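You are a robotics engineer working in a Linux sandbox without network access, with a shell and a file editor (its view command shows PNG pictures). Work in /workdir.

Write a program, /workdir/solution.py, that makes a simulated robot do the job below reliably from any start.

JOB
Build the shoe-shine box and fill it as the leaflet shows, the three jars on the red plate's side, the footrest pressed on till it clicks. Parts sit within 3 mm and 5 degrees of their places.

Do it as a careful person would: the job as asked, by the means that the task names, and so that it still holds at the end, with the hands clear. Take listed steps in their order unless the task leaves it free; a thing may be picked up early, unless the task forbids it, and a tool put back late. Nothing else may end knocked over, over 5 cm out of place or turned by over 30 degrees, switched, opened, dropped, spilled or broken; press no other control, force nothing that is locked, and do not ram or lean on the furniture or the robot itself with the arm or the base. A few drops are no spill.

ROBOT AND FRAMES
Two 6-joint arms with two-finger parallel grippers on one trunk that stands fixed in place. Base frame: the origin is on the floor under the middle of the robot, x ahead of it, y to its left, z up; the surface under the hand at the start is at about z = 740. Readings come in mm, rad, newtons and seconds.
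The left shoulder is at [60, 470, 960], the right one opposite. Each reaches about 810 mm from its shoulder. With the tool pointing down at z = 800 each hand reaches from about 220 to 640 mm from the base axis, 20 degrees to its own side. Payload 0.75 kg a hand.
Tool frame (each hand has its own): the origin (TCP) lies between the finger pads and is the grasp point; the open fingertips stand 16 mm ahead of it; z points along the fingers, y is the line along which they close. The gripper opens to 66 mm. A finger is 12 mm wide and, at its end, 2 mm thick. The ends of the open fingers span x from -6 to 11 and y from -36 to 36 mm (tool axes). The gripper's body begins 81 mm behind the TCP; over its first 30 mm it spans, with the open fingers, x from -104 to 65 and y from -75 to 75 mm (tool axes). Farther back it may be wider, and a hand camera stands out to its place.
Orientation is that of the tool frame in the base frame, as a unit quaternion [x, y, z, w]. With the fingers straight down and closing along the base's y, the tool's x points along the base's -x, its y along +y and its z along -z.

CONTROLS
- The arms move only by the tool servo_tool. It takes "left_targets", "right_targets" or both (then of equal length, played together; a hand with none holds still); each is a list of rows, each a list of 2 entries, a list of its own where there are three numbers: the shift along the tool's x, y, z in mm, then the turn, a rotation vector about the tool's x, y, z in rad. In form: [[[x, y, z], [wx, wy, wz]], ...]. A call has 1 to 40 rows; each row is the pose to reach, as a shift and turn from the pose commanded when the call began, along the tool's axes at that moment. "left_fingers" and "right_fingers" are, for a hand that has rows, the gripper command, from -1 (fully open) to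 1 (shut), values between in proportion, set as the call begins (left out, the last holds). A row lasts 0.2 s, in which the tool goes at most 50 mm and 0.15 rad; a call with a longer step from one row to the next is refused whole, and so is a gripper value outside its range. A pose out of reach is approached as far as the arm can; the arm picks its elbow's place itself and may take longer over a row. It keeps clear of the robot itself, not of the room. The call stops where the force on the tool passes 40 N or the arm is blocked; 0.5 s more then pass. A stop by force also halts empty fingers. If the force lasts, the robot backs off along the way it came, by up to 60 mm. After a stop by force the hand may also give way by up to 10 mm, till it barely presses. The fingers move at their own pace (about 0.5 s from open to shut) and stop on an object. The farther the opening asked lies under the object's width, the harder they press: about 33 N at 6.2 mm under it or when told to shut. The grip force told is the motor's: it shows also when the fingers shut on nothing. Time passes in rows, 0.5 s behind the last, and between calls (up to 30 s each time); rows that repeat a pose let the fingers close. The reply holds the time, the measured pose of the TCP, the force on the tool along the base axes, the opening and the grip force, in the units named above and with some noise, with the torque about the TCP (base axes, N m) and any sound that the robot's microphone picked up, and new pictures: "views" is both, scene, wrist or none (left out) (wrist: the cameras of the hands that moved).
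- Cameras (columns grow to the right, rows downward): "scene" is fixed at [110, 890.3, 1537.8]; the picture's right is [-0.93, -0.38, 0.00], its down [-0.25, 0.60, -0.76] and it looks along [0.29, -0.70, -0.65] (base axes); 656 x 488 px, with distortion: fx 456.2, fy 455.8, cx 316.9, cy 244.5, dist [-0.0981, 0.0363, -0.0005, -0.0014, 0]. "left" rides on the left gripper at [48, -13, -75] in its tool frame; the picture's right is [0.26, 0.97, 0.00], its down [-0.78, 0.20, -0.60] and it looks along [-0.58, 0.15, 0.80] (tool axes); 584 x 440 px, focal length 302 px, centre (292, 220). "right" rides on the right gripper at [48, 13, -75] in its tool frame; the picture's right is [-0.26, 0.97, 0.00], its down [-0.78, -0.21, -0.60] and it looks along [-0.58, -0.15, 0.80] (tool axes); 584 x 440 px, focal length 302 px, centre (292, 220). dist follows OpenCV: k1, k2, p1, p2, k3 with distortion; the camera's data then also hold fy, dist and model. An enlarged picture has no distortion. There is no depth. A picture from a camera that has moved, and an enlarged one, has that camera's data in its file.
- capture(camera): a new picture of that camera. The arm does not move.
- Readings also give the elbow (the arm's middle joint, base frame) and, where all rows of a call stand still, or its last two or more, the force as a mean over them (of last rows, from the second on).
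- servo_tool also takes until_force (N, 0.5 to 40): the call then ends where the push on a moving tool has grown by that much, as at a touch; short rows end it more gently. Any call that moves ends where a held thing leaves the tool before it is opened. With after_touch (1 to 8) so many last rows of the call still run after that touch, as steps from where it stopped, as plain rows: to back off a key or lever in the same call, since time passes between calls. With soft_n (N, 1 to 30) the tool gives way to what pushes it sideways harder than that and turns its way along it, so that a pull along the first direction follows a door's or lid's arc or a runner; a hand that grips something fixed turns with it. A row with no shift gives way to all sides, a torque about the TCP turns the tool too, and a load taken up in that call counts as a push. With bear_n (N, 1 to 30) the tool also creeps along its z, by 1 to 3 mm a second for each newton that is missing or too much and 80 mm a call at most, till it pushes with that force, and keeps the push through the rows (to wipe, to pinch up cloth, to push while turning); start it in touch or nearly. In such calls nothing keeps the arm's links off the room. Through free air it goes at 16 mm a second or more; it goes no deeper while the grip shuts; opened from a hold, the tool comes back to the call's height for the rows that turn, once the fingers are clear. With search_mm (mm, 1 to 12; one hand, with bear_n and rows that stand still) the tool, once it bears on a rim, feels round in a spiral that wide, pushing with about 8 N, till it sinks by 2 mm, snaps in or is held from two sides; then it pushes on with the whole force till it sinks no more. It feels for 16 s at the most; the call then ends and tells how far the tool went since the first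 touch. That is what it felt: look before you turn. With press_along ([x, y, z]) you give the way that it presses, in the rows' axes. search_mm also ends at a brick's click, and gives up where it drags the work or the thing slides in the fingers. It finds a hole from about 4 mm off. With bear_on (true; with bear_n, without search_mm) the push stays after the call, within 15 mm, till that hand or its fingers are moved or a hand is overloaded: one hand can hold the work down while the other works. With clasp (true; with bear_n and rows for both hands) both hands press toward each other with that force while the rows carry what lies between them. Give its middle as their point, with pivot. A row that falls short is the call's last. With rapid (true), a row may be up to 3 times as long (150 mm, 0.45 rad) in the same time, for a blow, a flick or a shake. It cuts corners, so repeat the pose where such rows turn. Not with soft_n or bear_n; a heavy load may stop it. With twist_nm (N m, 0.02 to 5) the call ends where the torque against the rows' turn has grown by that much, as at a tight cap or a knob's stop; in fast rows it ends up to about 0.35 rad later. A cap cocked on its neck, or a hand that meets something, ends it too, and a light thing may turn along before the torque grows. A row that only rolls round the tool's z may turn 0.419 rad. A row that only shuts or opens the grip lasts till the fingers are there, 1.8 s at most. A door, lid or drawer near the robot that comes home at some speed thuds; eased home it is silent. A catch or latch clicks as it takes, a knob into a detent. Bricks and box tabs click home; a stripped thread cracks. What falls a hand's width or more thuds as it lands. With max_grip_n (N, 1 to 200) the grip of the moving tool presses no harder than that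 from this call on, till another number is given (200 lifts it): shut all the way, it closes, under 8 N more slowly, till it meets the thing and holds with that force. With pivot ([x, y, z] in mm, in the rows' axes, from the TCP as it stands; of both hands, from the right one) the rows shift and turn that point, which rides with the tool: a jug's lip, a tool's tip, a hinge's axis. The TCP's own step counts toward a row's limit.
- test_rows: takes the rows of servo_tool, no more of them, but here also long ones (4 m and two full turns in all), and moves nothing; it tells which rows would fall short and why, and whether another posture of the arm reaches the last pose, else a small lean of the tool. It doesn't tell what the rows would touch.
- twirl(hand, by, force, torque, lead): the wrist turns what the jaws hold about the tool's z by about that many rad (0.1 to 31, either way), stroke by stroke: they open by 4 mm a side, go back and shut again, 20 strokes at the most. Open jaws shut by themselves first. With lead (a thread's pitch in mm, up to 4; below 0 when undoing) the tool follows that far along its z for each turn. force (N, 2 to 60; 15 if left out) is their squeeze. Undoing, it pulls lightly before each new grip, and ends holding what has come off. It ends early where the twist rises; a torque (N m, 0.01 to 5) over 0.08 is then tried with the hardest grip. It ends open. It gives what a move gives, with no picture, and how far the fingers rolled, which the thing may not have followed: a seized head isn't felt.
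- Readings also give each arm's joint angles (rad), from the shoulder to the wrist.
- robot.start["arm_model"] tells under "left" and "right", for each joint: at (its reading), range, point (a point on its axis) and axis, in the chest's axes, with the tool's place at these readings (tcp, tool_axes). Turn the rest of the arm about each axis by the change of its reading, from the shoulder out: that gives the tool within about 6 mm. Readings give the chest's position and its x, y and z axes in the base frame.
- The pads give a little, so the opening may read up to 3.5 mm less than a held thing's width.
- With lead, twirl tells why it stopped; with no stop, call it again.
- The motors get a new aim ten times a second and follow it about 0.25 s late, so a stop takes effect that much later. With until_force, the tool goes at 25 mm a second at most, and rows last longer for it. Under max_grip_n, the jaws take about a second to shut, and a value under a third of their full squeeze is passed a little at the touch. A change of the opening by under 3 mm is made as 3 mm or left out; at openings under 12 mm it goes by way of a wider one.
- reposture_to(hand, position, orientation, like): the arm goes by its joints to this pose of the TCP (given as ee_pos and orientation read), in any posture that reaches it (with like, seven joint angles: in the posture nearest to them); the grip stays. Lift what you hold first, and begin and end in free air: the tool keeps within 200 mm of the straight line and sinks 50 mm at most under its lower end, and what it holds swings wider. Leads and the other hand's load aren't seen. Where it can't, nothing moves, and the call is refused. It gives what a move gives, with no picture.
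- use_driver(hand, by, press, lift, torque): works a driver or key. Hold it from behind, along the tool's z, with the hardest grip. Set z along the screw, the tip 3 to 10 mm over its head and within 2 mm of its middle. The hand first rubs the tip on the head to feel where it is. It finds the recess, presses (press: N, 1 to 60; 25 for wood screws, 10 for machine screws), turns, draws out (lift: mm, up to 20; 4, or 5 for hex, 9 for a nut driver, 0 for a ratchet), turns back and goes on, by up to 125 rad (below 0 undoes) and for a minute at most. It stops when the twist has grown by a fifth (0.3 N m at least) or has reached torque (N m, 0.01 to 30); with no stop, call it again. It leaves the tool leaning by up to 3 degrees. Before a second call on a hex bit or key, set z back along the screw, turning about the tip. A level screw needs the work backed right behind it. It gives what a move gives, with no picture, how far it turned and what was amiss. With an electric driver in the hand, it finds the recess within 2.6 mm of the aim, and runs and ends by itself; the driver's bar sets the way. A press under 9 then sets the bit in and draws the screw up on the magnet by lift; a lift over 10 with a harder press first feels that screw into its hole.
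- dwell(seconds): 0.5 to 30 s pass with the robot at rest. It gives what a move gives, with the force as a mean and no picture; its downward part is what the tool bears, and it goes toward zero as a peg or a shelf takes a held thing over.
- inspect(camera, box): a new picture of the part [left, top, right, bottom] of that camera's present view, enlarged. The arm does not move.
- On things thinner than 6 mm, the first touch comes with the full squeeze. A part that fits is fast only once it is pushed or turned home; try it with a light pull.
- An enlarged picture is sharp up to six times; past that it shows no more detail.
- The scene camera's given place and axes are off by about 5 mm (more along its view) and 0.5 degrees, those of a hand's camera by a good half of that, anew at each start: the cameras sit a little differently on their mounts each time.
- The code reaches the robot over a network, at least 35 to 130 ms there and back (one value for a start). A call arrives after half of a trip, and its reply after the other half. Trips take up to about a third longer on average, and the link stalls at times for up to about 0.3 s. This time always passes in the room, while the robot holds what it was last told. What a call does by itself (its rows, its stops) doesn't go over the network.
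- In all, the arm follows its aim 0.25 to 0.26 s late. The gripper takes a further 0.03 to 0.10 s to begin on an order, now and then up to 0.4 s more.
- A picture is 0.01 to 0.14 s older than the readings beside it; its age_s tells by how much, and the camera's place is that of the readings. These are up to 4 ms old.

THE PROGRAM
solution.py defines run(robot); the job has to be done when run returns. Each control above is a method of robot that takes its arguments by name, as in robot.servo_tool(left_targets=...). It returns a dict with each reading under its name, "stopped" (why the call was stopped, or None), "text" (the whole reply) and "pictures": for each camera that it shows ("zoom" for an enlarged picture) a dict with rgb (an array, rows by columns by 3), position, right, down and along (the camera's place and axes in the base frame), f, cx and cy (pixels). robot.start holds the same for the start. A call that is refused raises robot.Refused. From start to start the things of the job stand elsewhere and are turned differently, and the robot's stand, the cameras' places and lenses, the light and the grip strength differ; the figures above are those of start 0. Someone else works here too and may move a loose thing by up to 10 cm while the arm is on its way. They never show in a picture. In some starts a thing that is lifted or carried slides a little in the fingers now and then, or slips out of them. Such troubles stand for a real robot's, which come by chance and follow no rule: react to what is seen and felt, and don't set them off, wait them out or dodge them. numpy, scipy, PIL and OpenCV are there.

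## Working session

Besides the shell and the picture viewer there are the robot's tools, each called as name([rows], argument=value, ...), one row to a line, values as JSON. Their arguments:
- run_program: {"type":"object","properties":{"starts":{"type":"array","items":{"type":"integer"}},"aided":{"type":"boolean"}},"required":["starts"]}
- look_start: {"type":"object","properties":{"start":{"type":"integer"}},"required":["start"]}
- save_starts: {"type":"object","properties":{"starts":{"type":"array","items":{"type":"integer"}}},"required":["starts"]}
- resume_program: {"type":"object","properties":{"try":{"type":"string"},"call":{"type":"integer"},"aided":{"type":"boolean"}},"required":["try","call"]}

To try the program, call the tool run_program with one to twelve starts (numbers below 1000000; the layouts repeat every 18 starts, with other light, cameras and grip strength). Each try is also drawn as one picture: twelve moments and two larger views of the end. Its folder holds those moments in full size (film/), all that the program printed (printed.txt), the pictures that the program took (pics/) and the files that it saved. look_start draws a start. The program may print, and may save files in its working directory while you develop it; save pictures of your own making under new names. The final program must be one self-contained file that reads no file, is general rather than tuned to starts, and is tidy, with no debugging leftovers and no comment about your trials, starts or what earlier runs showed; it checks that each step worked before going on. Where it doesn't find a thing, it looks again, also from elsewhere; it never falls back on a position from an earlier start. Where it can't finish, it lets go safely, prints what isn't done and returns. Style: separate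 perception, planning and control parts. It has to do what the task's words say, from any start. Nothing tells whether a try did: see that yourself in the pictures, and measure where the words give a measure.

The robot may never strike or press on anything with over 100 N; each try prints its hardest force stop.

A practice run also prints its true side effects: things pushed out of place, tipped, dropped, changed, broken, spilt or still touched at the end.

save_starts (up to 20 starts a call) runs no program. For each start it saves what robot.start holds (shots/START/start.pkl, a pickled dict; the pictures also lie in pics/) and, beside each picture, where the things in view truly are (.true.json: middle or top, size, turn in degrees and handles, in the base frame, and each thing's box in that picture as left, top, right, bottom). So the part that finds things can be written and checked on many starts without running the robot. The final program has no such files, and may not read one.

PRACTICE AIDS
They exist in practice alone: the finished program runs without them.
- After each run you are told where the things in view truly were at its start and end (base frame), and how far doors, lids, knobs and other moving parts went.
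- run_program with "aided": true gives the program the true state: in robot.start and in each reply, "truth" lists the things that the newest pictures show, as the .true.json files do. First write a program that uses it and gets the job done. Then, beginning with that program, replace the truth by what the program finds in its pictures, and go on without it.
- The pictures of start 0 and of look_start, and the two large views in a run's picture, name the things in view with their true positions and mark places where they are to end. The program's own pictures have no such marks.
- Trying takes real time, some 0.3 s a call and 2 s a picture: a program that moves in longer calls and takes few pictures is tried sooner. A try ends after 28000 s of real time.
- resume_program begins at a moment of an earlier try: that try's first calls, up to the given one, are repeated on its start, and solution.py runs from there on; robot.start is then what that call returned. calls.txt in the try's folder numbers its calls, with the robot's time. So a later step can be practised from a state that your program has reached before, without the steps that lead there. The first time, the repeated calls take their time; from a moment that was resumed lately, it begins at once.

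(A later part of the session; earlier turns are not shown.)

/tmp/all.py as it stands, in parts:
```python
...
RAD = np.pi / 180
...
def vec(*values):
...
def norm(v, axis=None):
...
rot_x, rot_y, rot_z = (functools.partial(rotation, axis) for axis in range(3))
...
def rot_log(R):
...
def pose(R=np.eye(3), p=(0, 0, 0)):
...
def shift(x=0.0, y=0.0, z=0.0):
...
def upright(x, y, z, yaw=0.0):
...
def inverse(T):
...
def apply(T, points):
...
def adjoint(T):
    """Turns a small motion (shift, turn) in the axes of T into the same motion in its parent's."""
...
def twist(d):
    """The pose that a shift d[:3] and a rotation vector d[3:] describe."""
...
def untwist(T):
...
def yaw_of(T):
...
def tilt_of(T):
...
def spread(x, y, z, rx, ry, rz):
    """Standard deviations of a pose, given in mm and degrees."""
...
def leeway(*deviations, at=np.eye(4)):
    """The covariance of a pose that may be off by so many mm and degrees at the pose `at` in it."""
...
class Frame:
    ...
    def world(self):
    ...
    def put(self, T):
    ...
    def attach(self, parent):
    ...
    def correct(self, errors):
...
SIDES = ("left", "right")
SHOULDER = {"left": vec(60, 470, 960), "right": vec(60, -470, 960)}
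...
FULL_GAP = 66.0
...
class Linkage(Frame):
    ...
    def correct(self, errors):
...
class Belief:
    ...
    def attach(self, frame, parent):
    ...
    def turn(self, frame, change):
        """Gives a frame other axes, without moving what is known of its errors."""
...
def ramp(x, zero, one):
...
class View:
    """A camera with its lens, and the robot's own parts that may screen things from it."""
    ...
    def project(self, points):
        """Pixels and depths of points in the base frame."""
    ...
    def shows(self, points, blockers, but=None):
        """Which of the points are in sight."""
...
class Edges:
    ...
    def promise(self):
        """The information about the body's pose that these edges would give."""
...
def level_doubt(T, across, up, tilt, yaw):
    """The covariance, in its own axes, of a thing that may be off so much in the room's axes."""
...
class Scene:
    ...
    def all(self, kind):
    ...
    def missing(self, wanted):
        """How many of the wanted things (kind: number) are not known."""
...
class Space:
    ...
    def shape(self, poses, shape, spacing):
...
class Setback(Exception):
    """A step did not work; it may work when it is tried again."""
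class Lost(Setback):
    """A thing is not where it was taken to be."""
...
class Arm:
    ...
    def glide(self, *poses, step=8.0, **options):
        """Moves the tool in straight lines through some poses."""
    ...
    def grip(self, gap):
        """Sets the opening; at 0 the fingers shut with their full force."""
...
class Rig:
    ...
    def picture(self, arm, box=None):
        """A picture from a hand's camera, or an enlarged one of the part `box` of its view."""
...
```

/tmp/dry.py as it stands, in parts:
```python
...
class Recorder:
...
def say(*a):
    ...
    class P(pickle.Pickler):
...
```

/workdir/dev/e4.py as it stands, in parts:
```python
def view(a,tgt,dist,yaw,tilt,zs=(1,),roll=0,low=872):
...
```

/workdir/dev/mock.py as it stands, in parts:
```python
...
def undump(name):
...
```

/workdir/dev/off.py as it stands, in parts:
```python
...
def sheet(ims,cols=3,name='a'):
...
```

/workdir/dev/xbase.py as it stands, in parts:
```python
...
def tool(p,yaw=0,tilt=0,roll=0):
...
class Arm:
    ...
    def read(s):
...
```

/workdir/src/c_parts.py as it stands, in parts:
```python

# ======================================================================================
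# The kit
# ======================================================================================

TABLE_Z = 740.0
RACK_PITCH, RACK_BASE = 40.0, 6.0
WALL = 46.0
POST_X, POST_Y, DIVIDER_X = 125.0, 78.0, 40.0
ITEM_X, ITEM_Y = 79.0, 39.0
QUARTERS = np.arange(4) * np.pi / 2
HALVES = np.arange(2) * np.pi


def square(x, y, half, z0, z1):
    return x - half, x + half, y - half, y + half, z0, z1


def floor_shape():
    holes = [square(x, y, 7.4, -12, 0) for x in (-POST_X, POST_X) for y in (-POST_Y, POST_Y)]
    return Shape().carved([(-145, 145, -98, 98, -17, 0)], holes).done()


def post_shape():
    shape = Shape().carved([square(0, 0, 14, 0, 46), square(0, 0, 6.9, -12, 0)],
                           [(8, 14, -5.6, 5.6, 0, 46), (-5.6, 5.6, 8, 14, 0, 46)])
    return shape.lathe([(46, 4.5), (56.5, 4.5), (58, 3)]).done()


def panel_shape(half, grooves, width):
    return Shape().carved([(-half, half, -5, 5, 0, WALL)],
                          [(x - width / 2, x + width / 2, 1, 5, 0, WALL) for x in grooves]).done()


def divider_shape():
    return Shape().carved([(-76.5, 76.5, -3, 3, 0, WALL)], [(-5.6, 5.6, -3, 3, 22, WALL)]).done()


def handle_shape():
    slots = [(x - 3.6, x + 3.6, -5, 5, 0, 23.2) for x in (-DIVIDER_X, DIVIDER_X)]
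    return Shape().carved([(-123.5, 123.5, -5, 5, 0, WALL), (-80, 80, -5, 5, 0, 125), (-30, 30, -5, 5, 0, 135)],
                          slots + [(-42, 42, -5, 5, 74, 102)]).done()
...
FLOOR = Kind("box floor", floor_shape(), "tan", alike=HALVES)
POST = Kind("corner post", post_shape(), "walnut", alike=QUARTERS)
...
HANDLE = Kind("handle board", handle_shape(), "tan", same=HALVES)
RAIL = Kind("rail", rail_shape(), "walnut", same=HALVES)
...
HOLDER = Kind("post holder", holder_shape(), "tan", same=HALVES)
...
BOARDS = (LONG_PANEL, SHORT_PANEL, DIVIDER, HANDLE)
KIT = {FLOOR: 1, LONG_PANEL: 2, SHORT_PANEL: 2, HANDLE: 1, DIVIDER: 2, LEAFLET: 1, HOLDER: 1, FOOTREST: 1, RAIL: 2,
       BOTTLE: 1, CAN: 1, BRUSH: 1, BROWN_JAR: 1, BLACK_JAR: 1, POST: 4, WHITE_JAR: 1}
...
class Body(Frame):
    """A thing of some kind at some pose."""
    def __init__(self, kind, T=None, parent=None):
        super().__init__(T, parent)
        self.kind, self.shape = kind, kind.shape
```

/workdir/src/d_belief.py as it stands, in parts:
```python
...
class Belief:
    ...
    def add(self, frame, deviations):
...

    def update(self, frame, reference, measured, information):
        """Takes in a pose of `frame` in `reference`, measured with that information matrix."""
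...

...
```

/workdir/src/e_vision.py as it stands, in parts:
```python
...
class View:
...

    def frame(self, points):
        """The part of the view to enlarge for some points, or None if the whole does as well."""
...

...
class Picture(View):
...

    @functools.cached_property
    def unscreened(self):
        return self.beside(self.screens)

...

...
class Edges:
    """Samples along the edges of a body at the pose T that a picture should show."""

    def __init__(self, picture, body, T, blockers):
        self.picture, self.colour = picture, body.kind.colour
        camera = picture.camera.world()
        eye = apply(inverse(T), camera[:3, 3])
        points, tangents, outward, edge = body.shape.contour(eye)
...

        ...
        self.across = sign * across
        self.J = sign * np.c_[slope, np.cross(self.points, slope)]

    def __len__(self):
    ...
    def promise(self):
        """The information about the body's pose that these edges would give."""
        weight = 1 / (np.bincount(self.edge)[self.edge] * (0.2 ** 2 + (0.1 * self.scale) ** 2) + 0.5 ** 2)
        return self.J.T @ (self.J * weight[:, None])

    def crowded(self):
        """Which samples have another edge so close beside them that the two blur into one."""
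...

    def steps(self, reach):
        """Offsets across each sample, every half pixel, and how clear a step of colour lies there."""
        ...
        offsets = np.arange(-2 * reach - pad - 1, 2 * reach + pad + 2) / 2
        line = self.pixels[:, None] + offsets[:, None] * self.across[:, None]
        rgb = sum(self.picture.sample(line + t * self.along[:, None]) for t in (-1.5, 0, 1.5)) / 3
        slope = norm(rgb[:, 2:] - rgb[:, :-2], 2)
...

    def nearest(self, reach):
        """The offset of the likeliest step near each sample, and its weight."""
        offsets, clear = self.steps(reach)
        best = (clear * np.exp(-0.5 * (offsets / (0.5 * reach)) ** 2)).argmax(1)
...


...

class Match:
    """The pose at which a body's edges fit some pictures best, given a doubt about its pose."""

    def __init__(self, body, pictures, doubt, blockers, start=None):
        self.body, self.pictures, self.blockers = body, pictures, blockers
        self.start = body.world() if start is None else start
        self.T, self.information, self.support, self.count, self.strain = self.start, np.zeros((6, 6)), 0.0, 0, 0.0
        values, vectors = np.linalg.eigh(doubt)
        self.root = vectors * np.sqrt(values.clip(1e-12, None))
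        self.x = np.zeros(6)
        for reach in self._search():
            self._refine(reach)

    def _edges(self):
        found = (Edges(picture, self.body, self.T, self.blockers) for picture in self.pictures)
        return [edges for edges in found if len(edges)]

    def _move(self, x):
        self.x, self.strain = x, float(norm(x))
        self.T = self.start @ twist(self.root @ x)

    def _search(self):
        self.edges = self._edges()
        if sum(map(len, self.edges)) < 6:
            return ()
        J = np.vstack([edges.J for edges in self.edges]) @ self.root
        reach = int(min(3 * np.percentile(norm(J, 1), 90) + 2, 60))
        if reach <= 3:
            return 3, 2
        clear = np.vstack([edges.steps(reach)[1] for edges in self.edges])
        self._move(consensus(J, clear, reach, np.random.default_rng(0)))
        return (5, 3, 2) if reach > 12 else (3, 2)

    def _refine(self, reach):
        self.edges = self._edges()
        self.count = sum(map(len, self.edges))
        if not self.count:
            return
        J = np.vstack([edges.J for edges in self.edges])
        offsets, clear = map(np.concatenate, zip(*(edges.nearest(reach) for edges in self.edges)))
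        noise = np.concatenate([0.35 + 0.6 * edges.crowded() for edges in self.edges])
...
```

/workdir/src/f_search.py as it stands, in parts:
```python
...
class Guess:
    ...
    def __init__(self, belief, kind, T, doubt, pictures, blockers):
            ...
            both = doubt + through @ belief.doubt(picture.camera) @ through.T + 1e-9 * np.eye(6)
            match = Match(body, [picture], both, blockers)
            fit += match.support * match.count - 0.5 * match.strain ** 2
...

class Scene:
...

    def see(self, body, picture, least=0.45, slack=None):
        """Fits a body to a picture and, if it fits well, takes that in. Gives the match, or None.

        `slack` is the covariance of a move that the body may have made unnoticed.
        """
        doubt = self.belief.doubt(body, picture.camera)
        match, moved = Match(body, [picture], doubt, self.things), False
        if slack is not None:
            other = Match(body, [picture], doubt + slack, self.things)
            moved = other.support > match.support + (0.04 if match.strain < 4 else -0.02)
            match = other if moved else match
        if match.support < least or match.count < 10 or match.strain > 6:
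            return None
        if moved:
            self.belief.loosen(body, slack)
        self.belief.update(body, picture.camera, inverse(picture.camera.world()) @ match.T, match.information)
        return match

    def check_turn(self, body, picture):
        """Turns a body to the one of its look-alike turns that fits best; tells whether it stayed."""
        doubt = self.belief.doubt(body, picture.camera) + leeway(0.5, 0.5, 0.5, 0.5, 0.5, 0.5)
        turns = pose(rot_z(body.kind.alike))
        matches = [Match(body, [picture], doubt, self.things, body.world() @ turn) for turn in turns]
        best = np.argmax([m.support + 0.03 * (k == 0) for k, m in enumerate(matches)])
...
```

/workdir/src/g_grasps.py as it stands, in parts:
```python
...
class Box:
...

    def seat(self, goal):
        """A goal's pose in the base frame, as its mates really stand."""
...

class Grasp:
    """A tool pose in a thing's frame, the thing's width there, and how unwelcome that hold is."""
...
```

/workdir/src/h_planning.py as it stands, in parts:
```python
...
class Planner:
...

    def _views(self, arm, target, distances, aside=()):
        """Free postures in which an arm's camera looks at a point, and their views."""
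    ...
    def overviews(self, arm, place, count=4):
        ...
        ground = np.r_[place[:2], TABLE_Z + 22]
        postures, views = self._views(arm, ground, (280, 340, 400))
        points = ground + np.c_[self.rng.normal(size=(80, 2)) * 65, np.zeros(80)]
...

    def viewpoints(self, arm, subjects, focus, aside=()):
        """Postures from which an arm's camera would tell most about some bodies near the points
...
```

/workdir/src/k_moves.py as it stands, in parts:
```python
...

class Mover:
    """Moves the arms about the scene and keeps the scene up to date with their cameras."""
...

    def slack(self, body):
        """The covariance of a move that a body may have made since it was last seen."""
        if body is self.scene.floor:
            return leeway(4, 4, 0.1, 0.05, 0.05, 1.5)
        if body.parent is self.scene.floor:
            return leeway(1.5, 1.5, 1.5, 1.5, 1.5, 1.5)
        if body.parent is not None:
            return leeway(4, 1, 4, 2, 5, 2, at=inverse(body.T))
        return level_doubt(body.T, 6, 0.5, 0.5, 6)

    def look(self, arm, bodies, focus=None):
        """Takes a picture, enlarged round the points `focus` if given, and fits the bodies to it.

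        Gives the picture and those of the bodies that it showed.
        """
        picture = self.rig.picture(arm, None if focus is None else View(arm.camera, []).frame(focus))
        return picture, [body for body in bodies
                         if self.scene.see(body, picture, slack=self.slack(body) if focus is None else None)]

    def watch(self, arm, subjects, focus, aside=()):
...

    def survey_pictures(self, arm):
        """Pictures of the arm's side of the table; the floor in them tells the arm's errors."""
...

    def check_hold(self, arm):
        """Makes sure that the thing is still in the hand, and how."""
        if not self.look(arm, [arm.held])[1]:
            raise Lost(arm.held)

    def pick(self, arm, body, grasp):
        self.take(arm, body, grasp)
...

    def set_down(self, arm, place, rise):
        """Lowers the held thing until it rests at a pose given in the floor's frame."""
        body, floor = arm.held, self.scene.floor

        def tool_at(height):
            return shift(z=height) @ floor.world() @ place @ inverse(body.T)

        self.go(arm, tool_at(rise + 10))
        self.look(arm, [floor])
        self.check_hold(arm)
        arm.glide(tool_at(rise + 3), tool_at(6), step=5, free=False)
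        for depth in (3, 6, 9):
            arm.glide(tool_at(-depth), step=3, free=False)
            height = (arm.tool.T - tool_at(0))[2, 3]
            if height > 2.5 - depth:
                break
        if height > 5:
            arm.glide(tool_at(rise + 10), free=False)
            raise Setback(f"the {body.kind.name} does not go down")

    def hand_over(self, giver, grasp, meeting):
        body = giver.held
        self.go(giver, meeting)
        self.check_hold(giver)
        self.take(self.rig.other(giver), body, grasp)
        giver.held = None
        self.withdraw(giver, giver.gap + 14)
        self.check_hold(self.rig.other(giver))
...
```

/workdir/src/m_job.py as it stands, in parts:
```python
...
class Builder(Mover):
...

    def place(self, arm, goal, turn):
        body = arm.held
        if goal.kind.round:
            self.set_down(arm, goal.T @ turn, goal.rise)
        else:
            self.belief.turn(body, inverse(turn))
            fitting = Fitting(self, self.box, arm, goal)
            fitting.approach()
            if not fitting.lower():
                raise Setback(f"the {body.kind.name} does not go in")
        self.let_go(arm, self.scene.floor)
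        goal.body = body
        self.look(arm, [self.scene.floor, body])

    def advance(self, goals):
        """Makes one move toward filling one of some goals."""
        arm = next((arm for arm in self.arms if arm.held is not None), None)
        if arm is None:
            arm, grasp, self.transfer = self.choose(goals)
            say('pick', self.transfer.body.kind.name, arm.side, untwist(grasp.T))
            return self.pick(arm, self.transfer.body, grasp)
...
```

```bash
cd /workdir; cp -r src src_v1; python3 - <<'E'
import re
def sub(f,a,b,cnt=1):
    s=open(f).read(); assert a in s,(f,a); open(f,'w').write(s.replace(a,b,cnt))
def cut(f,a,b,new):
    s=open(f).read(); i=s.index(a); j=s.index(b,i) if b else len(s); open(f,'w').write(s[:i]+new+s[j:])
cut('src/d_belief.py','    def update(self',None,'''    def update(self, frame, reference, measured, information, pull=0.0):
        """Takes in a measurement of `frame` in `reference`, given by its information matrix and
        its gradient `pull` at the pose `measured`."""
        made = np.zeros(len(self.P))
        for _ in range(2):
            J = self.jacobian(frame, reference)
            gain = self.P @ J.T @ np.linalg.inv(np.eye(6) + information @ J @ self.P @ J.T)
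            lack = untwist(inverse(frame.world()) @ reference.world() @ measured)
            step = gain @ (information @ (lack + J @ made) + pull) - made
            for link, slot in self.slots.items():
                link.correct(step[slot])
            made += step
        self.P -= gain @ information @ J @ self.P
        self.P = (self.P + self.P.T) / 2
''')
cut('src/e_vision.py','class Match:',None,'''class Match:
    """The pose at which the edges of a body, and of what rides on it, fit a picture best."""

    def __init__(self, body, picture, doubt, things, start=None):
        self.body, self.picture, self.things = body, picture, things
        self.start = self.T = body.world() if start is None else start
        self.information, self.pull = np.zeros((6, 6)), np.zeros(6)
        self.support, self.count, self.strain = 0.0, 0, 0.0
        values, vectors = np.linalg.eigh(doubt)
        self.root = vectors * np.sqrt(values.clip(1e-12, None))
        self.x, self.edges, self.traced = np.zeros(6), [], None
        for reach in self._search():
            self._refine(reach)

    def _trace(self):
        """Finds the edges anew if the body has moved much; gives how far it has moved since."""
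        if self.traced is not None:
            moved = untwist(inverse(self.traced) @ self.T)
            if norm(moved[:3]) + norm(moved[3:]) * self.body.shape.radius < 1.5:
                return moved
        kept, self.traced = self.body.T, self.T
        self.body.put(self.T)
        members = [self.body] + [b for b in self.things if b.parent is self.body]
        found = [Edges(self.picture, b, self.things, self.body) for b in members if self.picture.touches(b)]
        self.body.T = kept
        self.edges = [edges for edges in found if len(edges)]
        self.count = sum(map(len, self.edges))
        return np.zeros(6)

    def _gather(self, what):
        return np.concatenate([what(edges) for edges in self.edges])

    def _move(self, x):
        self.x, self.strain = x, float(norm(x))
        self.T = self.start @ twist(self.root @ x)

    def _search(self):
        self._trace()
        if self.count < 6:
            return ()
        J = self._gather(lambda edges: edges.J) @ self.root
        reach = int(min(3 * np.percentile(norm(J, 1), 90) + 2, 70))
        if reach <= 3:
            return 3, 2
        some = slice(None, None, 1 + self.count // 220)
        clear = self._gather(lambda edges: edges.steps(reach)[1])
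        self._move(consensus(J[some], clear[some], reach, np.random.default_rng(0)))
        return (5, 3, 2) if reach > 12 else (3, 2)

    def _refine(self, reach):
        moved = self._trace()
        if not self.count:
            return
        J, scale = self._gather(lambda edges: edges.J), self._gather(lambda edges: edges.scale)
        reach = int(reach * max(1, np.median(scale) / 3))
        offsets, clear = self._gather(lambda edges: np.c_[edges.nearest(reach, edges.J @ moved)]).T
        noise = self._gather(lambda edges: 0.35 + 0.6 * edges.crowded)
        labels = np.concatenate([edges.edge + 10000 * n for n, edges in enumerate(self.edges)])
        member = (labels == np.unique(labels)[:, None]).astype(float)
        bias = member @ self._gather(lambda edges: edges.bias) / member.sum(1)
        A, step = np.c_[J, offsets], np.zeros(6)
        for width in np.geomspace(reach, 1.0, 4):
            misfit = (offsets - J @ self.root @ step) / np.maximum(width, 2 * np.sqrt(bias @ member))
            weight = clear / (1 + misfit ** 2) ** 2 / noise ** 2
            sums = (member * weight) @ A
            normal = A.T @ (A * weight[:, None]) - sums.T @ (sums / (member @ weight + 1 / bias)[:, None])
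            step = np.linalg.solve(self.root.T @ normal[:6, :6] @ self.root + np.eye(6),
                                   self.root.T @ normal[:6, 6] - self.x)
        self.fits = clear * np.exp(-0.5 * misfit ** 2)
        self.support = float(self.fits.mean())
        self.information = normal[:6, :6]
        self.pull = normal[:6, 6] - self.information @ self.root @ step
        self._move(self.x + step)
''')
sub('src/e_vision.py','''    """Samples along the edges of a body at the pose T that a picture should show."""

    def __init__(self, picture, body, T, blockers):
        self.picture, self.colour = picture, body.kind.colour
        camera = picture.camera.world()
''','''    """Samples along the edges of a body that a picture should show, and how they would shift
    in it with a move of the body's `carrier`."""

    def __init__(self, picture, body, blockers, carrier):
        self.picture, self.colour = picture, body.kind.colour
        T, camera = body.world(), picture.camera.world()
''')
sub('src/e_vision.py','''        self.J = sign * np.c_[slope, np.cross(self.points, slope)]
''','''        self.J = sign * np.c_[slope, np.cross(self.points, slope)] @ adjoint(inverse(T) @ carrier.world())
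        self.bias = 0.2 ** 2 + ((0.12 if carrier is body else 0.25) * self.scale) ** 2
''')
sub('src/e_vision.py',"(0.2 ** 2 + (0.1 * self.scale) ** 2) + 0.5 ** 2)","self.bias + 0.5 ** 2)")
sub('src/e_vision.py','''    def crowded(self):''','''    @functools.cached_property
    def crowded(self):''')
sub('src/e_vision.py','''    def steps(self, reach):''','''    def steps(self, reach, shifts=0.0):''')
sub('src/e_vision.py','''        line = self.pixels[:, None] + offsets[:, None] * self.across[:, None]
''','''        line = self.pixels[:, None] + np.add.outer(shifts, offsets)[..., None] * self.across[:, None]
''')
sub('src/e_vision.py','''    def nearest(self, reach):
        """The offset of the likeliest step near each sample, and its weight."""
        offsets, clear = self.steps(reach)''','''    def nearest(self, reach, shifts):
        """The offset of the likeliest step near each shifted sample, and its weight."""
        offsets, clear = self.steps(reach, shifts)''')
sub('src/e_vision.py','''    def frame(self, points):''','''    def touches(self, body):
        """Whether some of a body may lie in the view."""
        middle = apply(inverse(self.camera.world()) @ body.world(), body.shape.middle)
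        slopes = np.r_[-self.centre, self.size - self.centre] / self.focal
        beyond = (np.tile(middle[:2], 2) - slopes * middle[2]) * (-1, -1, 1, 1) / np.hypot(1, slopes)
        return beyond.max() < body.shape.radius

    def frame(self, points):''')
cut('src/f_search.py','    def see(self','    def check_turn','''    def see(self, body, picture, least=0.45, slack=None):
        """Fits a body to a picture and, if it fits well, takes that in. Gives the match, or None.

        `slack` is the covariance of a move that the body may have made unnoticed. Such a move is
        believed only if clearly more of the body's edges fit after it.
        """
        doubt = self.belief.doubt(body, picture.camera)
        match, moved = Match(body, picture, doubt, self.things), False
        if slack is not None and match.count >= 20 and (match.support < 0.62 or match.strain > 3.5):
            other = Match(body, picture, doubt + slack, self.things)
            worth = [m.support * match.count - 0.3 * m.strain ** 2 for m in (match, other)]
            moved = other.count >= 20 and worth[1] > worth[0] + 4 + 0.06 * match.count
            match = other if moved else match
        if match.support < least or match.count < 12 or match.strain > 6:
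            return None
        if moved:
            self.belief.loosen(body, slack)
        measured = inverse(picture.camera.world()) @ match.T
        self.belief.update(body, picture.camera, measured, match.information, match.pull)
        return match

''')
sub('src/f_search.py',"Match(body, [picture], doubt, self.things, body.world() @ turn)","Match(body, picture, doubt, self.things, body.world() @ turn)")
sub('src/f_search.py',"Match(body, [picture], both, blockers)","Match(body, picture, both, blockers)")
E
cat dev/mock.py dev/dry.sh dev/dryall.sh dev/sum.py dev/p4.py dev/why.py; ls runs/scenes
```

```text
# ---- dev only: a kinematic stand-in for the robot; seeing always succeeds
class Mock:
    class Refused(Exception): pass
    def __init__(s): s.start = {'t': 0}; s.t = 0; s.M = None
    def bind(s, M):
        s.M = M; s.q = {a.side: a.q.copy() for a in M.arms}; s.gap = {a.side: a.gap for a in M.arms}
        s.C = {a.side: None if a.command is None else a.command.copy() for a in M.arms}
    def reply(s):
        r = dict(t=s.t, stopped=None, pictures={}, text='')
        for k in SIDES:
            T = tool_pose(k, s.q[k]); r.update({k + '_ee_pos': T[:3, 3], k + '_orientation': Rotation.from_matrix(T[:3, :3]).as_quat(), k + '_joint angles': np.insert(s.q[k], 2, 0), k + '_finger_gap': s.gap[k], k + '_ft_force': [0, 0, 0]})
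        return r
    def reposture_to(s, hand, position, orientation, like): s.C[hand] = pose(Rotation.from_quat(orientation).as_matrix(), position); return s.reply()
    def servo_tool(s, **kw):
        for a in s.M.arms:
            rows = kw.get(a.side + '_targets')
            if not rows: continue
            assert len(rows) <= 40; s.t += .5 + .2 * len(rows); last = np.eye(4)
            for r in rows:
                T = twist(np.ravel(r)); d = untwist(inverse(last) @ T); last = T
                assert norm(d[:3]) <= 50 and norm(d[3:]) <= .15, d
                aim = joints_for(a.side, s.C[a.side] @ T); s.q[a.side] = np.clip(s.q[a.side], aim - a.lag(aim, np.ones(6)), aim - a.lag(aim, -np.ones(6)))
                h = a.held
                if h is not None:
                    F = s.M.scene.floor.world(); W = a.tool.true_pose(s.q[a.side]) @ h.T; L = inverse(F) @ W; low = apply(W, np.vstack(h.shape.corners))[:, 2].min()
                    low -= F[2, 3] - (0 if (np.abs(L[:2, 3]) < (145, 98)).all() else 20)
                    if getattr(s.M, 'transfer', None):
                        L = inverse(s.M.transfer.goal.T) @ L
                        if norm(L[:2, 3]) < 8 and not h.kind.round: low = L[2, 3]
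                    if low < 0: s.q[a.side] = a.tool.readings_for(shift(z=-low) @ a.tool.true_pose(s.q[a.side]))
            s.C[a.side] = s.C[a.side] @ last
            f = kw.get(a.side + '_fingers')
            if f is not None:
                line = apply(a.tool.T, [(x, y, z) for y in np.arange(-33, 33.1, .5) for z in (0, 7, 14) for x in (-4, 3, 9)]); w = 0
                for b in s.M.scene.things:
                    ins = b.shape.distance(apply(inverse(b.world()), line)).reshape(-1, 9).min(1) < 0
                    if ins.any(): w = max(w, np.ptp(np.flatnonzero(ins)) * .5 - 1)
                s.gap[a.side] = max((1 - f) * 33, min(w, s.gap[a.side]))
        return s.reply()
    def dwell(s, **kw): return s.reply()
    def capture(s, camera, box=None):
        p = dict(rgb=np.full((440, 584, 3), 128, np.uint8), f=FOCAL, cx=292, cy=220); return dict(pictures={camera: p, 'zoom': p})
    inspect = capture
class _Seen: support, count, strain = .8, 100, 1.
Scene.check_turn = lambda *a: True
def _mock_see(self, body, picture, least=.45, slack=None):
    e = Edges(picture, body, body.world(), self.things)
    if len(e) < 10: return None
    self.belief.update(body, picture.camera, inverse(picture.camera.world()) @ body.world(), e.promise()); return _Seen
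Scene.see = _mock_see
def _plate(self):
    if (self.scene.floor.world()[0, 1] < 0) != (sys.argv[1:] == ['12']): self.belief.turn(self.scene.floor, pose(rot_z(np.pi)))
Mover.find_plate = _plate
def _norecover(self, e): raise RuntimeError(str(e))
Builder.recover = _norecover
_undump = undump
def undump(name):
    o = _undump(name); MOCK.bind(o[0] if isinstance(o, tuple) else o); return o
cv2.imwrite = lambda *a: None
if __name__ == '__main__':
    MOCK = Mock(); os.makedirs('/tmp/mock%d' % os.getpid()); os.chdir('/tmp/mock%d' % os.getpid()); run(MOCK); print(open('say.txt').read()); os.system('rm -rf /tmp/mock_%s; mv /tmp/mock%d /tmp/mock_%s' % (''.join(sys.argv[1:]), os.getpid(), ''.join(sys.argv[1:])))
#!/bin/bash
# dry.sh [args]: runs solution.py against the kinematic mock
cd /workdir; cat solution.py dev/mock.py > /tmp/dry$$.py; OMP_NUM_THREADS=1 OPENBLAS_NUM_THREADS=1 python3 /tmp/dry$$.py "$@"; mv /tmp/dry$$.py /tmp/dry.py
#!/bin/bash
cd /workdir; echo "$@" | tr ' ' '\n' | xargs -P2 -I{} sh -c 'dev/dry.sh {} > /tmp/out_{} 2>&1'; for l in "$@"; do python3 dev/sum.py /tmp/mock_$l/say.txt; done
# one line per say.txt
import sys,re
for f in sys.argv[1:]:
    out=[]
    for l in open(f):
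        w=l.split()
        if len(w)<2: continue
        if w[1]=='pick': out.append(' '+''.join(x[0] for x in w[2:w.index('left' if 'left' in w else 'right')])+':'+('L' if 'left' in w else 'R'))
        elif w[1] in('stage','hand'): out.append('+'+w[1][0].upper())
        elif w[1] in('floor','missing'): out.append(' '+' '.join(w[2:]))
        elif w[1] in('SETBACK','!') or 'FAIL' in l: out.append(' <'+l.strip()[:110].replace('SETBACK ','')+'>') if not out or l.strip()[-20:] not in out[-1] else 0
        elif 'cpu' in w: cpu=w[w.index('cpu')+1]+'s '+w[0]
    print(f.split('/')[-2],''.join(out),locals().get('cpu'))
exec(open('/workdir/dev/off.py').read())
# pickups: cost in the full scene, and with nothing else about
for lay in sys.argv[1:]:
    M=undump('/workdir/runs/scenes/%s_ck0000.pkl'%lay); out=[]; order=[POST,RAIL,BROWN_JAR,BLACK_JAR,WHITE_JAR,BRUSH,BOTTLE,CAN,FOOTREST]
    for n,kind in enumerate(order):
      for b in M.scene.all(kind):
        gs=grasps_of(kind); hold=np.array([g.cost for g in gs]); P=b.world()@pose(rot_z(kind.same))
        c=lambda obs: min((stop_costs(a,P,gs,30,Space(obs))+hold).min() for a in M.arms if norm(P[0,:3,3]-SHOULDER[a.side])<900)
        obs=[x for x in M.scene.things if x is not b and x.kind not in order[:n]]; full=c(obs)
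        if full>3.5:
            out.append('%s%s%s r%.0f %.1f/%.1f'%(kind.name,b.world()[:3,3].round().astype(int).tolist(),' lying' if tilt_of(b.world())>1 else '',norm((b.world()[:3,3]-SHOULDER['right'])[:2]),full,c([])))
    print(lay,'; '.join(out),flush=True)
exec(open('/workdir/dev/off.py').read())
M=undump(sorted(glob.glob(sys.argv[1]+'/ck*'))[-1]); goals=[g for g in M.box.goals if g.body is None]; kind=goals[0].kind
print('floor',M.scene.floor.world()[:3,3],yaw_of(M.scene.floor.world())/RAD)
for b in M.box.loose(kind):
  for g in [g for g in goals if g.kind is kind]:
    t0=time.time(); t=Transfer(M.planner,b,g); st={a:stop_costs(a,b.world()@t.turns,t.grasps,30,t.space).min(0) for a in M.arms}
    print(kind.name,b.world()[:3,3].round(1),'tilt %.0f yaw %.0f'%(tilt_of(b.world())/RAD,yaw_of(b.world())/RAD),'goal',(M.scene.floor.world()@g.T)[:2,3].round(),'direct',np.array([v.min() for v in t.direct.values()]),'pick',np.array([v.min() for v in st.values()]),'stages',len(t.stages),'onward',np.array([v.min() for v in t.prospects[1].values()]),'both',np.array([(st[a]+t.prospects[1][a]).min() for a in st]),'%.1fs'%(time.time()-t0))
0_ck0000.pkl
10_ck0000.pkl
11_ck0000.pkl
12_ck0000.pkl
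13_ck0000.pkl
14_ck0000.pkl
15_ck0000.pkl
16_ck0000.pkl
17_ck0000.pkl
1_ck0000.pkl
2_ck0000.pkl
3_ck0000.pkl
```

```bash
cd /workdir; cat > dev/ed.py <<'E'
def sub(f,a,b,cnt=1):
    f='/workdir/'+f; s=open(f).read(); assert a in s,(f,a); open(f,'w').write(s.replace(a,b,cnt))
def cut(f,a,b,new):
    f='/workdir/'+f; s=open(f).read(); i=s.index(a); j=s.index(b,i) if b else len(s); open(f,'w').write(s[:i]+new+s[j:])
E
python3 - <<'E'
exec(open('/workdir/dev/ed.py').read())
cut('src/h_planning.py','    def viewpoints(self',None,'''
class Lookout:
    """Postures for the free hand, each the one from which its camera would add most to what is
    known of how the held thing lies against its `mates`, one at each of the `points`."""

    def __init__(self, planner, holder, mates, points, last):
        self.belief, self.holder, self.arm = planner.rig.belief, holder, planner.rig.other(holder)
        self.subjects = list(dict.fromkeys([planner.scene.floor, *mates, holder.held]))
        things, self.middle = planner.scene.things, points.mean(0)
        swept = [Body(b.kind, T @ b.T) for T in (last, last @ shift(z=-BACK_OFF)) for b in holder.bodies[:3]]
        postures, views = planner.views(self.arm, self.middle, (130, 175, 240, 330), holder.bodies + swept)
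        near = np.vstack([points + (0, 0, z) for z in (2, 20)])
        blockers = [b for b in things if b not in self.subjects[1:]]
        sight = [view.shows(near, blockers).mean() / view.project(self.middle)[1] ** 0.3 for view in views]
        self.options = [(postures[k], views[k].camera.T[:3, 3], self._information(views[k], things))
                        for k in np.argsort(sight)[::-1][:50]]
        weights = vec(0.55 if holder.held.kind in BOARDS else 1, 1, 0.45)[:, None]
        axes = (last @ holder.held.T)[:3, :3]
        self.tests = np.vstack([weights * self._motion(pose(axes, point), {holder.held: 1, mate: -1})[:3]
                                for mate, point in zip(mates, points)])

    def _motion(self, T, signs):
        """A sum of the subjects' motions at the pose T, by the errors of the subjects and the camera."""
        blocks = [signs.get(b, 0) * adjoint(inverse(T) @ b.world()) for b in self.subjects]
        return np.hstack(blocks + [signs.get(None, 0) * adjoint(inverse(T) @ pose(p=self.middle))])

    def _information(self, view, things):
        motions = [self._motion(b.world(), {b: 1, None: -1}) for b in self.subjects]
        return sum(J.T @ Edges(view, b, things, b).promise() @ J for J, b in zip(motions, self.subjects))

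    def __iter__(self):
        while self.options:
            J = np.vstack([self.belief.jacobian(b, self.subjects[0]) for b in self.subjects])
            P = np.pad(J @ self.belief.P @ J.T, (0, 6))
            P[-12:-6, -12:-6] += swivel(self.holder.held)
            P[-6:, -6:] = leeway(0.5, 0.5, 0.5, 0.12, 0.12, 0.12)

            def doubt(option):
                after = np.linalg.solve(np.eye(len(P)) + P @ option[2], P)
                return np.trace(self.tests @ after @ self.tests.T) * (1 + 0.03 * norm(option[0] - self.arm.q))

            posture, eye, _ = min(self.options, key=doubt)
            self.options = [option for option in self.options if norm(option[1] - eye) > 60]
            yield posture
''')
sub('src/h_planning.py','def _views(','def views(')
sub('src/h_planning.py','self._views(','self.views(')
sub('src/c_parts.py','''        self.kind, self.shape = kind, kind.shape
''','''        self.kind, self.shape = kind, kind.shape


def wobble(body, size):
    """The covariance of a move that takes a body's corners about `size` mm from their places."""
    x, y, z = np.maximum(-body.shape.low, body.shape.high)
    angles = size / np.maximum(np.hypot((y, x, x), (z, z, y)), 40) / RAD
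    return leeway(0.7 * size, 0.7 * size, 0.5 * size, *angles)


def swivel(held, times=1.0):
    """The covariance of the move that a light knock gives a thing between the fingertips."""
    return times ** 2 * leeway(0.4, 0.1, 0.4, 0.2, 2.5, 0.3, at=inverse(held.T) @ shift(2.5, 0, 11))
''')
cut('src/g_grasps.py','    def seat(self','class Grasp','''    def lean(self, goal):
        """How far each of a goal's mouths is from its place, in its axes, as the mates really stand."""
        off = np.zeros((2, 3))
        for k, mate in enumerate(self.mates(goal)):
            off[k] = apply(inverse(goal.T) @ mate.body.T @ inverse(mate.T) @ goal.T, goal.mouths[k]) - goal.mouths[k]
        return off

    def place(self, goal):
        return self.scene.floor.world() @ goal.T

    def misfit(self, goal, body):
        """How far each end of a body is from its place, in the goal's axes."""
        return apply(inverse(self.place(goal)) @ body.world(), goal.ends) - goal.ends

    def error(self, goal, body):
        """How far a body is from its place, in mm at its middle and in degrees."""
        T = inverse(self.place(goal)) @ body.world()
        angle = tilt_of(T) if goal.kind.round else norm(rot_log(T[:3, :3]))
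        return norm(apply(T, body.shape.middle) - body.shape.middle), angle / RAD

    def fill(self, goal, body):
        """Notes that a body sits at a goal, and so within the play that it has there."""
        play = 5.0 if goal.kind.round else 2.0 if goal.kind is RAIL else 0.35
        deviations = spread(play, play, 0.25, 0.5, 0.3, 90 if goal.kind.round else 57 * play / max(goal.span, 10))
        self.scene.belief.loosen(body, wobble(body, 0.7))
        self.scene.belief.update(body, self.scene.floor, goal.T, np.diag(deviations ** -2.0))
        goal.body = body


''')
cut('src/k_moves.py','    def slack(self','    def survey_pictures','''    def slack(self, body):
        """The covariance of a move that a body may have made since it was last seen."""
        if body is self.scene.floor:
            return leeway(5, 5, 0.1, 0.05, 0.05, 2)
        if body.parent is self.scene.floor:
            return wobble(body, 4)
        if body.parent is not None:
            return swivel(body, 3) + leeway(4, 0.7, 4, 1.5, 0, 1.5, at=inverse(body.T))
        return level_doubt(body.T, 6, 0.5, 0.5, 6)

    def look(self, arm, bodies, focus=None):
        """Takes a picture, enlarged round the points `focus` if given, and fits the bodies to it.

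        Gives the picture and those of the bodies that it showed.
        """
        picture = self.rig.picture(arm, None if focus is None else View(arm.camera, []).frame(focus))
        return picture, [body for body in bodies if self.scene.see(body, picture, slack=self.slack(body))]

''')
cut('src/k_moves.py','    def check_hold(self','    def pick(','''    def check_hold(self, arm):
        """Looks how the thing sits in the hand."""
        if arm.held not in self.look(arm, [arm.held, self.scene.floor])[1]:
            self.belief.loosen(arm.held, swivel(arm.held, 2))

''')
cut('src/k_moves.py','    def set_down(self','    def hand_over','''    def set_down(self, arm, place, rise):
        """Lowers the held thing until it rests at a pose given in the floor's frame."""
        body, floor = arm.held, self.scene.floor

        def tool_at(height):
            return shift(z=height) @ floor.world() @ place @ inverse(body.T)

        self.go(arm, tool_at(rise + 12))
        self.check_hold(arm)
        watch = Watch(self, arm, [floor], apply(floor.world() @ place, [body.shape.middle]), tool_at(0))
        watch.look_anew(2)
        arm.glide(tool_at(rise + 6), tool_at(7), step=5, free=False)
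        watch.look()
        for _ in range(4):
            if norm((arm.tool.T - tool_at(0))[:2, 3]) > 0.7:
                arm.glide(tool_at(4), step=3, free=False)
        for depth in (2, 5, 8):
            arm.glide(tool_at(-depth), step=3, free=False)
            if (arm.tool.T - tool_at(-depth))[2, 3] > 2:
                break
        watch.look()
        corners = np.vstack(body.shape.corners)
        if apply(body.world(), corners)[:, 2].min() > apply(floor.world() @ place, corners)[:, 2].min() + 4:
            raise Setback(f"the {body.kind.name} does not go down")
        return watch

''')
sub('src/k_moves.py','''class Mover:''','''class Watch:
    """The free hand's camera, kept on a thing that the other hand brings to its `mates`."""

    def __init__(self, mover, holder, mates, points, last):
        self.mover, self.holder, self.body, self.points = mover, holder, holder.held, points
        lookout = Lookout(mover.planner, holder, mates, points, last)
        self.arm, self.subjects, self.postures = lookout.arm, lookout.subjects, iter(lookout)
        self.arm.grip(FULL_GAP)

    def _shows_it(self):
        focus = np.r_[self.points, apply(self.body.world(), self.body.shape.spots)]
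        return self.body in self.mover.look(self.arm, self.subjects, focus)[1]

    def look_anew(self, times=1):
        """Looks from further viewpoints, until so many have shown the thing."""
        for posture in itertools.islice(self.postures, times + 3):
            times -= self.mover.try_go(self.arm, posture) and self._shows_it()
            if not times:
                return True
        return self.body in self.mover.look(self.holder, self.subjects)[1]

    def look(self):
        """Looks again after a move that may have knocked the thing; tells whether it was seen."""
        held = self.holder.held is self.body
        self.mover.belief.loosen(self.body, swivel(self.body) if held else wobble(self.body, 1.0))
        return self._shows_it() or self.look_anew()


class Mover:''')
open('/workdir/src/l_fitting.py','w').write('''

# ======================================================================================
# Control: fitting a part
# ======================================================================================

class Fitting:
    """Lowers a held part into its mates by light pecks, each from a hover that is well aimed.

    A board goes in one end ahead, and is kept away from the back of the groove that it is to enter.
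    """

    HOVER, SEATED = 2.5, 1.6

    def __init__(self, mover, box, arm, goal):
        self.mover, self.box, self.arm, self.goal, self.body = mover, box, arm, goal, arm.held
        self.board = goal.kind in BOARDS
        self.dip, self.inside = (4.2, 2.2) if self.board else (0.0, 4.5)
        self.spare = self.board * (2.0 if goal.mate is POST else 1.3)
        self.lead = int(inverse(self.body.T)[0, 3] < 0)
        self.lean, self.aside, self.watch = np.zeros((2, 3)), np.zeros((2, 3)), None

    def depths(self):
        """How far each end of the part is down in its mate."""
        return self.goal.rise - self.box.misfit(self.goal, self.body)[:, 2]

    def tool_at(self, depth):
        """The tool's pose that holds the part's middle so far down in its mates."""
        ends = self.lean * ramp(depth, 30, 10) + self.aside
        part = upright(*ends.mean(0)[:2], self.goal.rise - depth, (ends[1, 1] - ends[0, 1]) / (2 * self.goal.span))
        dip = (2 * self.lead - 1) * self.dip * ramp(depth, 20, 9)
        return self.box.place(self.goal) @ part @ pose(rot_y(dip / self.goal.span)) @ inverse(self.body.T)

    def off(self, depth):
        """How far the part's ends are from where they are to be at that depth."""
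        back = inverse(self.box.place(self.goal))
        return apply(back @ self.body.world(), self.goal.ends) - apply(back @ self.tool_at(depth) @ self.body.T, self.goal.ends)

    def approach(self):
        """Brings the part just over its place, and measures how it and its mates stand."""
        mates = [mate.body for mate in self.box.mates(self.goal)]
        for mate in mates:
            self.mover.belief.loosen(mate, wobble(mate, 0.4))
        self.mover.go(self.arm, self.tool_at(-self.dip - 22))
        self.mover.check_hold(self.arm)
        self.watch = Watch(self.mover, self.arm, mates or [self.box.scene.floor] * 2,
                           apply(self.box.place(self.goal), self.goal.mouths), self.tool_at(self.goal.rise))
        self.watch.look_anew()
        for height in (11, 6):
            self.arm.glide(self.tool_at(-self.dip - height), step=3)
        if not (self.watch.look() and self.watch.look_anew()):
            raise Setback(f"the {self.body.kind.name} cannot be made out in the hand")

    def hover(self, depth, ends, free):
        """Holds the part at a depth, with some of its ends well aimed."""
        for k in range(7):
            self.arm.glide(self.tool_at(depth), step=3, free=free)
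            x, y, z = np.abs(self.off(depth)[ends]).max(0)
            if max(x - self.spare / 3, y, z / 4) < (0.35 + 0.05 * k) * (2.5 if self.goal.kind is RAIL else 1):
                break
        say('   hover', k, self.off(depth).ravel().round(1), 'aside', self.aside[:, :2].ravel().round(1), 'lean', self.lean[:, :2].ravel().round(1))

    def press(self, depth):
        """Lowers the part to a depth, or pushes lightly if it doesn't get there."""
        for beyond in (0.0, 1.5, 3.0):
            self.arm.glide(self.tool_at(depth + beyond), step=3, free=False)
            if self.off(depth)[:, 2].mean() < 1.0:
                break

    def peck(self, caught, stuck):
        """One try to get further down; the more often the part has caught, the more it dodges."""
        depths = self.depths()
        out = depths < self.inside
        dodge = np.clip(0.3 * (caught - 1), 0, 1.5) * vec(np.cos(2.4 * caught) * (not self.board), np.sin(2.4 * caught), 0)
        self.aside = np.outer(out if out.any() else (stuck, stuck), dodge)
        if out.all():
            self.lean = self.box.lean(self.goal)
            self.aside[:, 0] -= (2 * self.lead - 1) * self.spare
            self.hover(-self.HOVER - self.dip, [self.lead] if self.board else [0, 1], True)
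            self.press(self.inside + 2 - self.dip)
        elif out.any():
            self.lead = int(out[0])
            self.aside[:, 0] += (2 * self.lead - 1) * self.spare * 0.7
            self.hover(self.dip - self.HOVER, out, False)
            self.press(self.inside + 2 + self.dip)
        else:
            if stuck:
                self.hover(depths.mean() - self.HOVER, [0, 1], False)
            self.press(min(depths.mean() + (4 if stuck else 12), self.goal.rise + 1.5))

    def lower(self):
        """Works the part down to its seat."""
        caught = 0
        for _ in range(30):
            before = self.depths()
            self.peck(caught, caught > 0)
            say('   at', self.box.misfit(self.goal, self.body).ravel().round(1))
            seen = self.watch.look()
            depths = self.depths()
            say(self.goal.kind.name, self.box.misfit(self.goal, self.body).ravel().round(1), self.arm.force, 'hand', (untwist(self.body.T)/spread(1,1,1,1,1,1)).round(1))
            if not seen or caught > 10 or np.abs((self.box.misfit(self.goal, self.body) - self.lean)[:, 1]).max() > 6:
                break
            if depths.min() > self.goal.rise - self.SEATED:
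                return
            entered = (depths >= self.inside).sum() > (before >= self.inside).sum()
            deeper = before.min() >= self.inside and depths.min() > before.min() + 2
            caught = 0 if entered or deeper else caught + 1
            if caught % 3 == 2:
                self.watch.look_anew()
        raise Setback(f"the {self.body.kind.name} does not go in")
''')
cut('src/m_job.py','    def place(self','    def advance','''    def place(self, arm, goal, turn):
        body, back = arm.held, pose(rot_z(-yaw_of(turn)))
        self.belief.turn(body, inverse(turn) if not goal.kind.round else back)
        if goal.kind.round:
            watch = self.set_down(arm, goal.T @ turn @ back, goal.rise)
        else:
            fitting = Fitting(self, self.box, arm, goal)
            fitting.approach()
            fitting.lower()
            watch = fitting.watch
        self.let_go(arm, self.scene.floor)
        seen = watch.look()
        distance, angle = self.box.error(goal, body)
        say('left', seen, '%.1f mm %.1f deg' % (distance, angle))
        if not seen or distance > 4 or angle > 6:
            self.belief.attach(body, None)
            raise Setback(f"the {body.kind.name} does not sit right") if seen else Lost(body)
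        self.box.fill(goal, body)

''')
sub('dev/mock.py',"Edges(picture, body, body.world(), self.things)","Edges(picture, body, self.things, body)")
E
```

```text
(no output)
```

```bash
cd /workdir; python3 - <<'E'
exec(open('/workdir/dev/ed.py').read())
sub('src/h_planning.py',"self.belief, self.holder, self.arm = planner.rig.belief, holder, planner.rig.other(holder)","self.belief, self.arm, self.swivel = planner.rig.belief, planner.rig.other(holder), swivel(holder.held)")
sub('src/h_planning.py',"+= swivel(self.holder.held)","+= self.swivel")
sub('src/c_parts.py',"leeway(0.4, 0.1, 0.4, 0.2, 2.5, 0.3, at","leeway(0.3, 0.06, 0.3, 0.13, 2.5, 0.13, at")
sub('src/m_job.py',"inverse(turn) if not goal.kind.round else back","back")
E
ls runs/scenes | tr '\n' ' '; ls runs/020_start22/*.pkl runs/020_start25/*.pkl runs/020_start26/*.pkl | tr '\n' ' '; python3 dev/p4.py 0 1 2 3 10 11 12 13 14 15 16 17
```

```text
0_ck0000.pkl 10_ck0000.pkl 11_ck0000.pkl 12_ck0000.pkl 13_ck0000.pkl 14_ck0000.pkl 15_ck0000.pkl 16_ck0000.pkl 17_ck0000.pkl 1_ck0000.pkl 2_ck0000.pkl 3_ck0000.pkl runs/020_start22/ck0051.pkl runs/020_start22/ck0111.pkl runs/020_start22/ck0133.pkl runs/020_start22/ck0154.pkl runs/020_start22/ck0176.pkl runs/020_start22/ck0220.pkl runs/020_start22/ck0268.pkl runs/020_start22/edges.pkl runs/020_start25/ck0058.pkl runs/020_start25/ck0081.pkl runs/020_start25/ck0119.pkl runs/020_start25/ck0267.pkl runs/020_start25/edges.pkl runs/020_start25/search208.pkl runs/020_start26/ck0051.pkl runs/020_start26/ck0073.pkl runs/020_start26/ck0094.pkl runs/020_start26/ck0116.pkl runs/020_start26/edges.pkl 0 corner post[593, 60, 751] r752 inf/inf; brush[733, -136, 739] r752 inf/inf
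1 
2 corner post[644, -205, 749] r641 inf/0.7; corner post[644, -103, 750] r689 inf/1.8
3 
10 
11 corner post[760, -197, 751] r752 inf/inf
12 corner post[690, -102, 750] r730 inf/inf; bottle[778, -189, 738] r771 inf/inf
13 corner post[444, -176, 753] lying r483 inf/1.4
14 brown jar[710, -163, 739] r719 inf/2.9; brush[800, -416, 739] r742 inf/inf
15 
16 brush[797, -255, 739] r768 inf/inf
17 corner post[634, -153, 751] r656 inf/2.0; corner post[568, -114, 751] r620 inf/0.5; brown jar[661, -67, 738] r723 inf/3.5
```

```bash
cd /workdir; cp runs/020_start22/ck0051.pkl runs/scenes/4_ck0000.pkl; cp runs/020_start25/ck0058.pkl runs/scenes/7_ck0000.pkl; cp runs/020_start26/ck0051.pkl runs/scenes/8_ck0000.pkl; ls runs/020_start23/*.pkl; cp $(ls runs/020_start23/ck*.pkl | head -1) runs/scenes/5_ck0000.pkl; cp runs/015_start114/ck0048.pkl runs/scenes/6_ck0000.pkl;  cp runs/015_start117/ck0048.pkl runs/scenes/9_ck0000.pkl
cat > dev/plan.py <<'E'
exec(open('/workdir/dev/off.py').read())
# top views of scenes: plan.py files/layouts...
ims=[]
for a in sys.argv[1:]:
    M=undump(a if '/' in a else '/workdir/runs/scenes/%s_ck0000.pkl'%a); M=M[0] if isinstance(M,tuple) else M
    k=.45; im=np.full((int(720*k),int(1400*k),3),235,np.uint8); px=lambda p:np.c_[(700-p[:,1])*k,(920-p[:,0])*k].round().astype(np.int32)
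    col=dict(tan=(110,180,220),walnut=(40,50,110),green=(90,140,40),black=(0,0,0),brown=(20,70,150),white=(255,255,255),blue=(200,60,20),red=(30,30,220))
    for s in SIDES:
        for r in (600,750): cv2.circle(im,tuple(px(SHOULDER[s][None])[0]),int(r*k),(190,190,190))
    for b in sorted(M.scene.things,key=lambda b:b.world()[2,3]-1000*(b.kind in(FLOOR,HOLDER))):
        h=cv2.convexHull(px(apply(b.world(),np.vstack(b.shape.corners)))); cv2.fillPoly(im,[h],col[b.kind.colour] if b.kind is not HANDLE else (0,140,255)); cv2.polylines(im,[h],True,(90,90,90))
    cv2.putText(im,a[-25:]+' '+type(M).__name__+str({k.name:n for k,n in M.scene.missing(KIT).items()}),(3,14),0,.45,(0,0,0)); ims.append(im)
sheet(ims,3)
E
python3 dev/plan.py 0 1 2 3 4 5 6 7 8 9 10 11 12 13 14 15 16 17
```

```text
runs/020_start23/ck0051.pkl
runs/020_start23/ck0110.pkl
runs/020_start23/ck0132.pkl
runs/020_start23/ck0159.pkl
runs/020_start23/ck0203.pkl
runs/020_start23/ck0244.pkl
runs/020_start23/ck0302.pkl
runs/020_start23/ck0365.pkl
runs/020_start23/ck0729.pkl
runs/020_start23/edges.pkl
runs/020_start23/search705.pkl
runs/020_start23/search729.pkl
```

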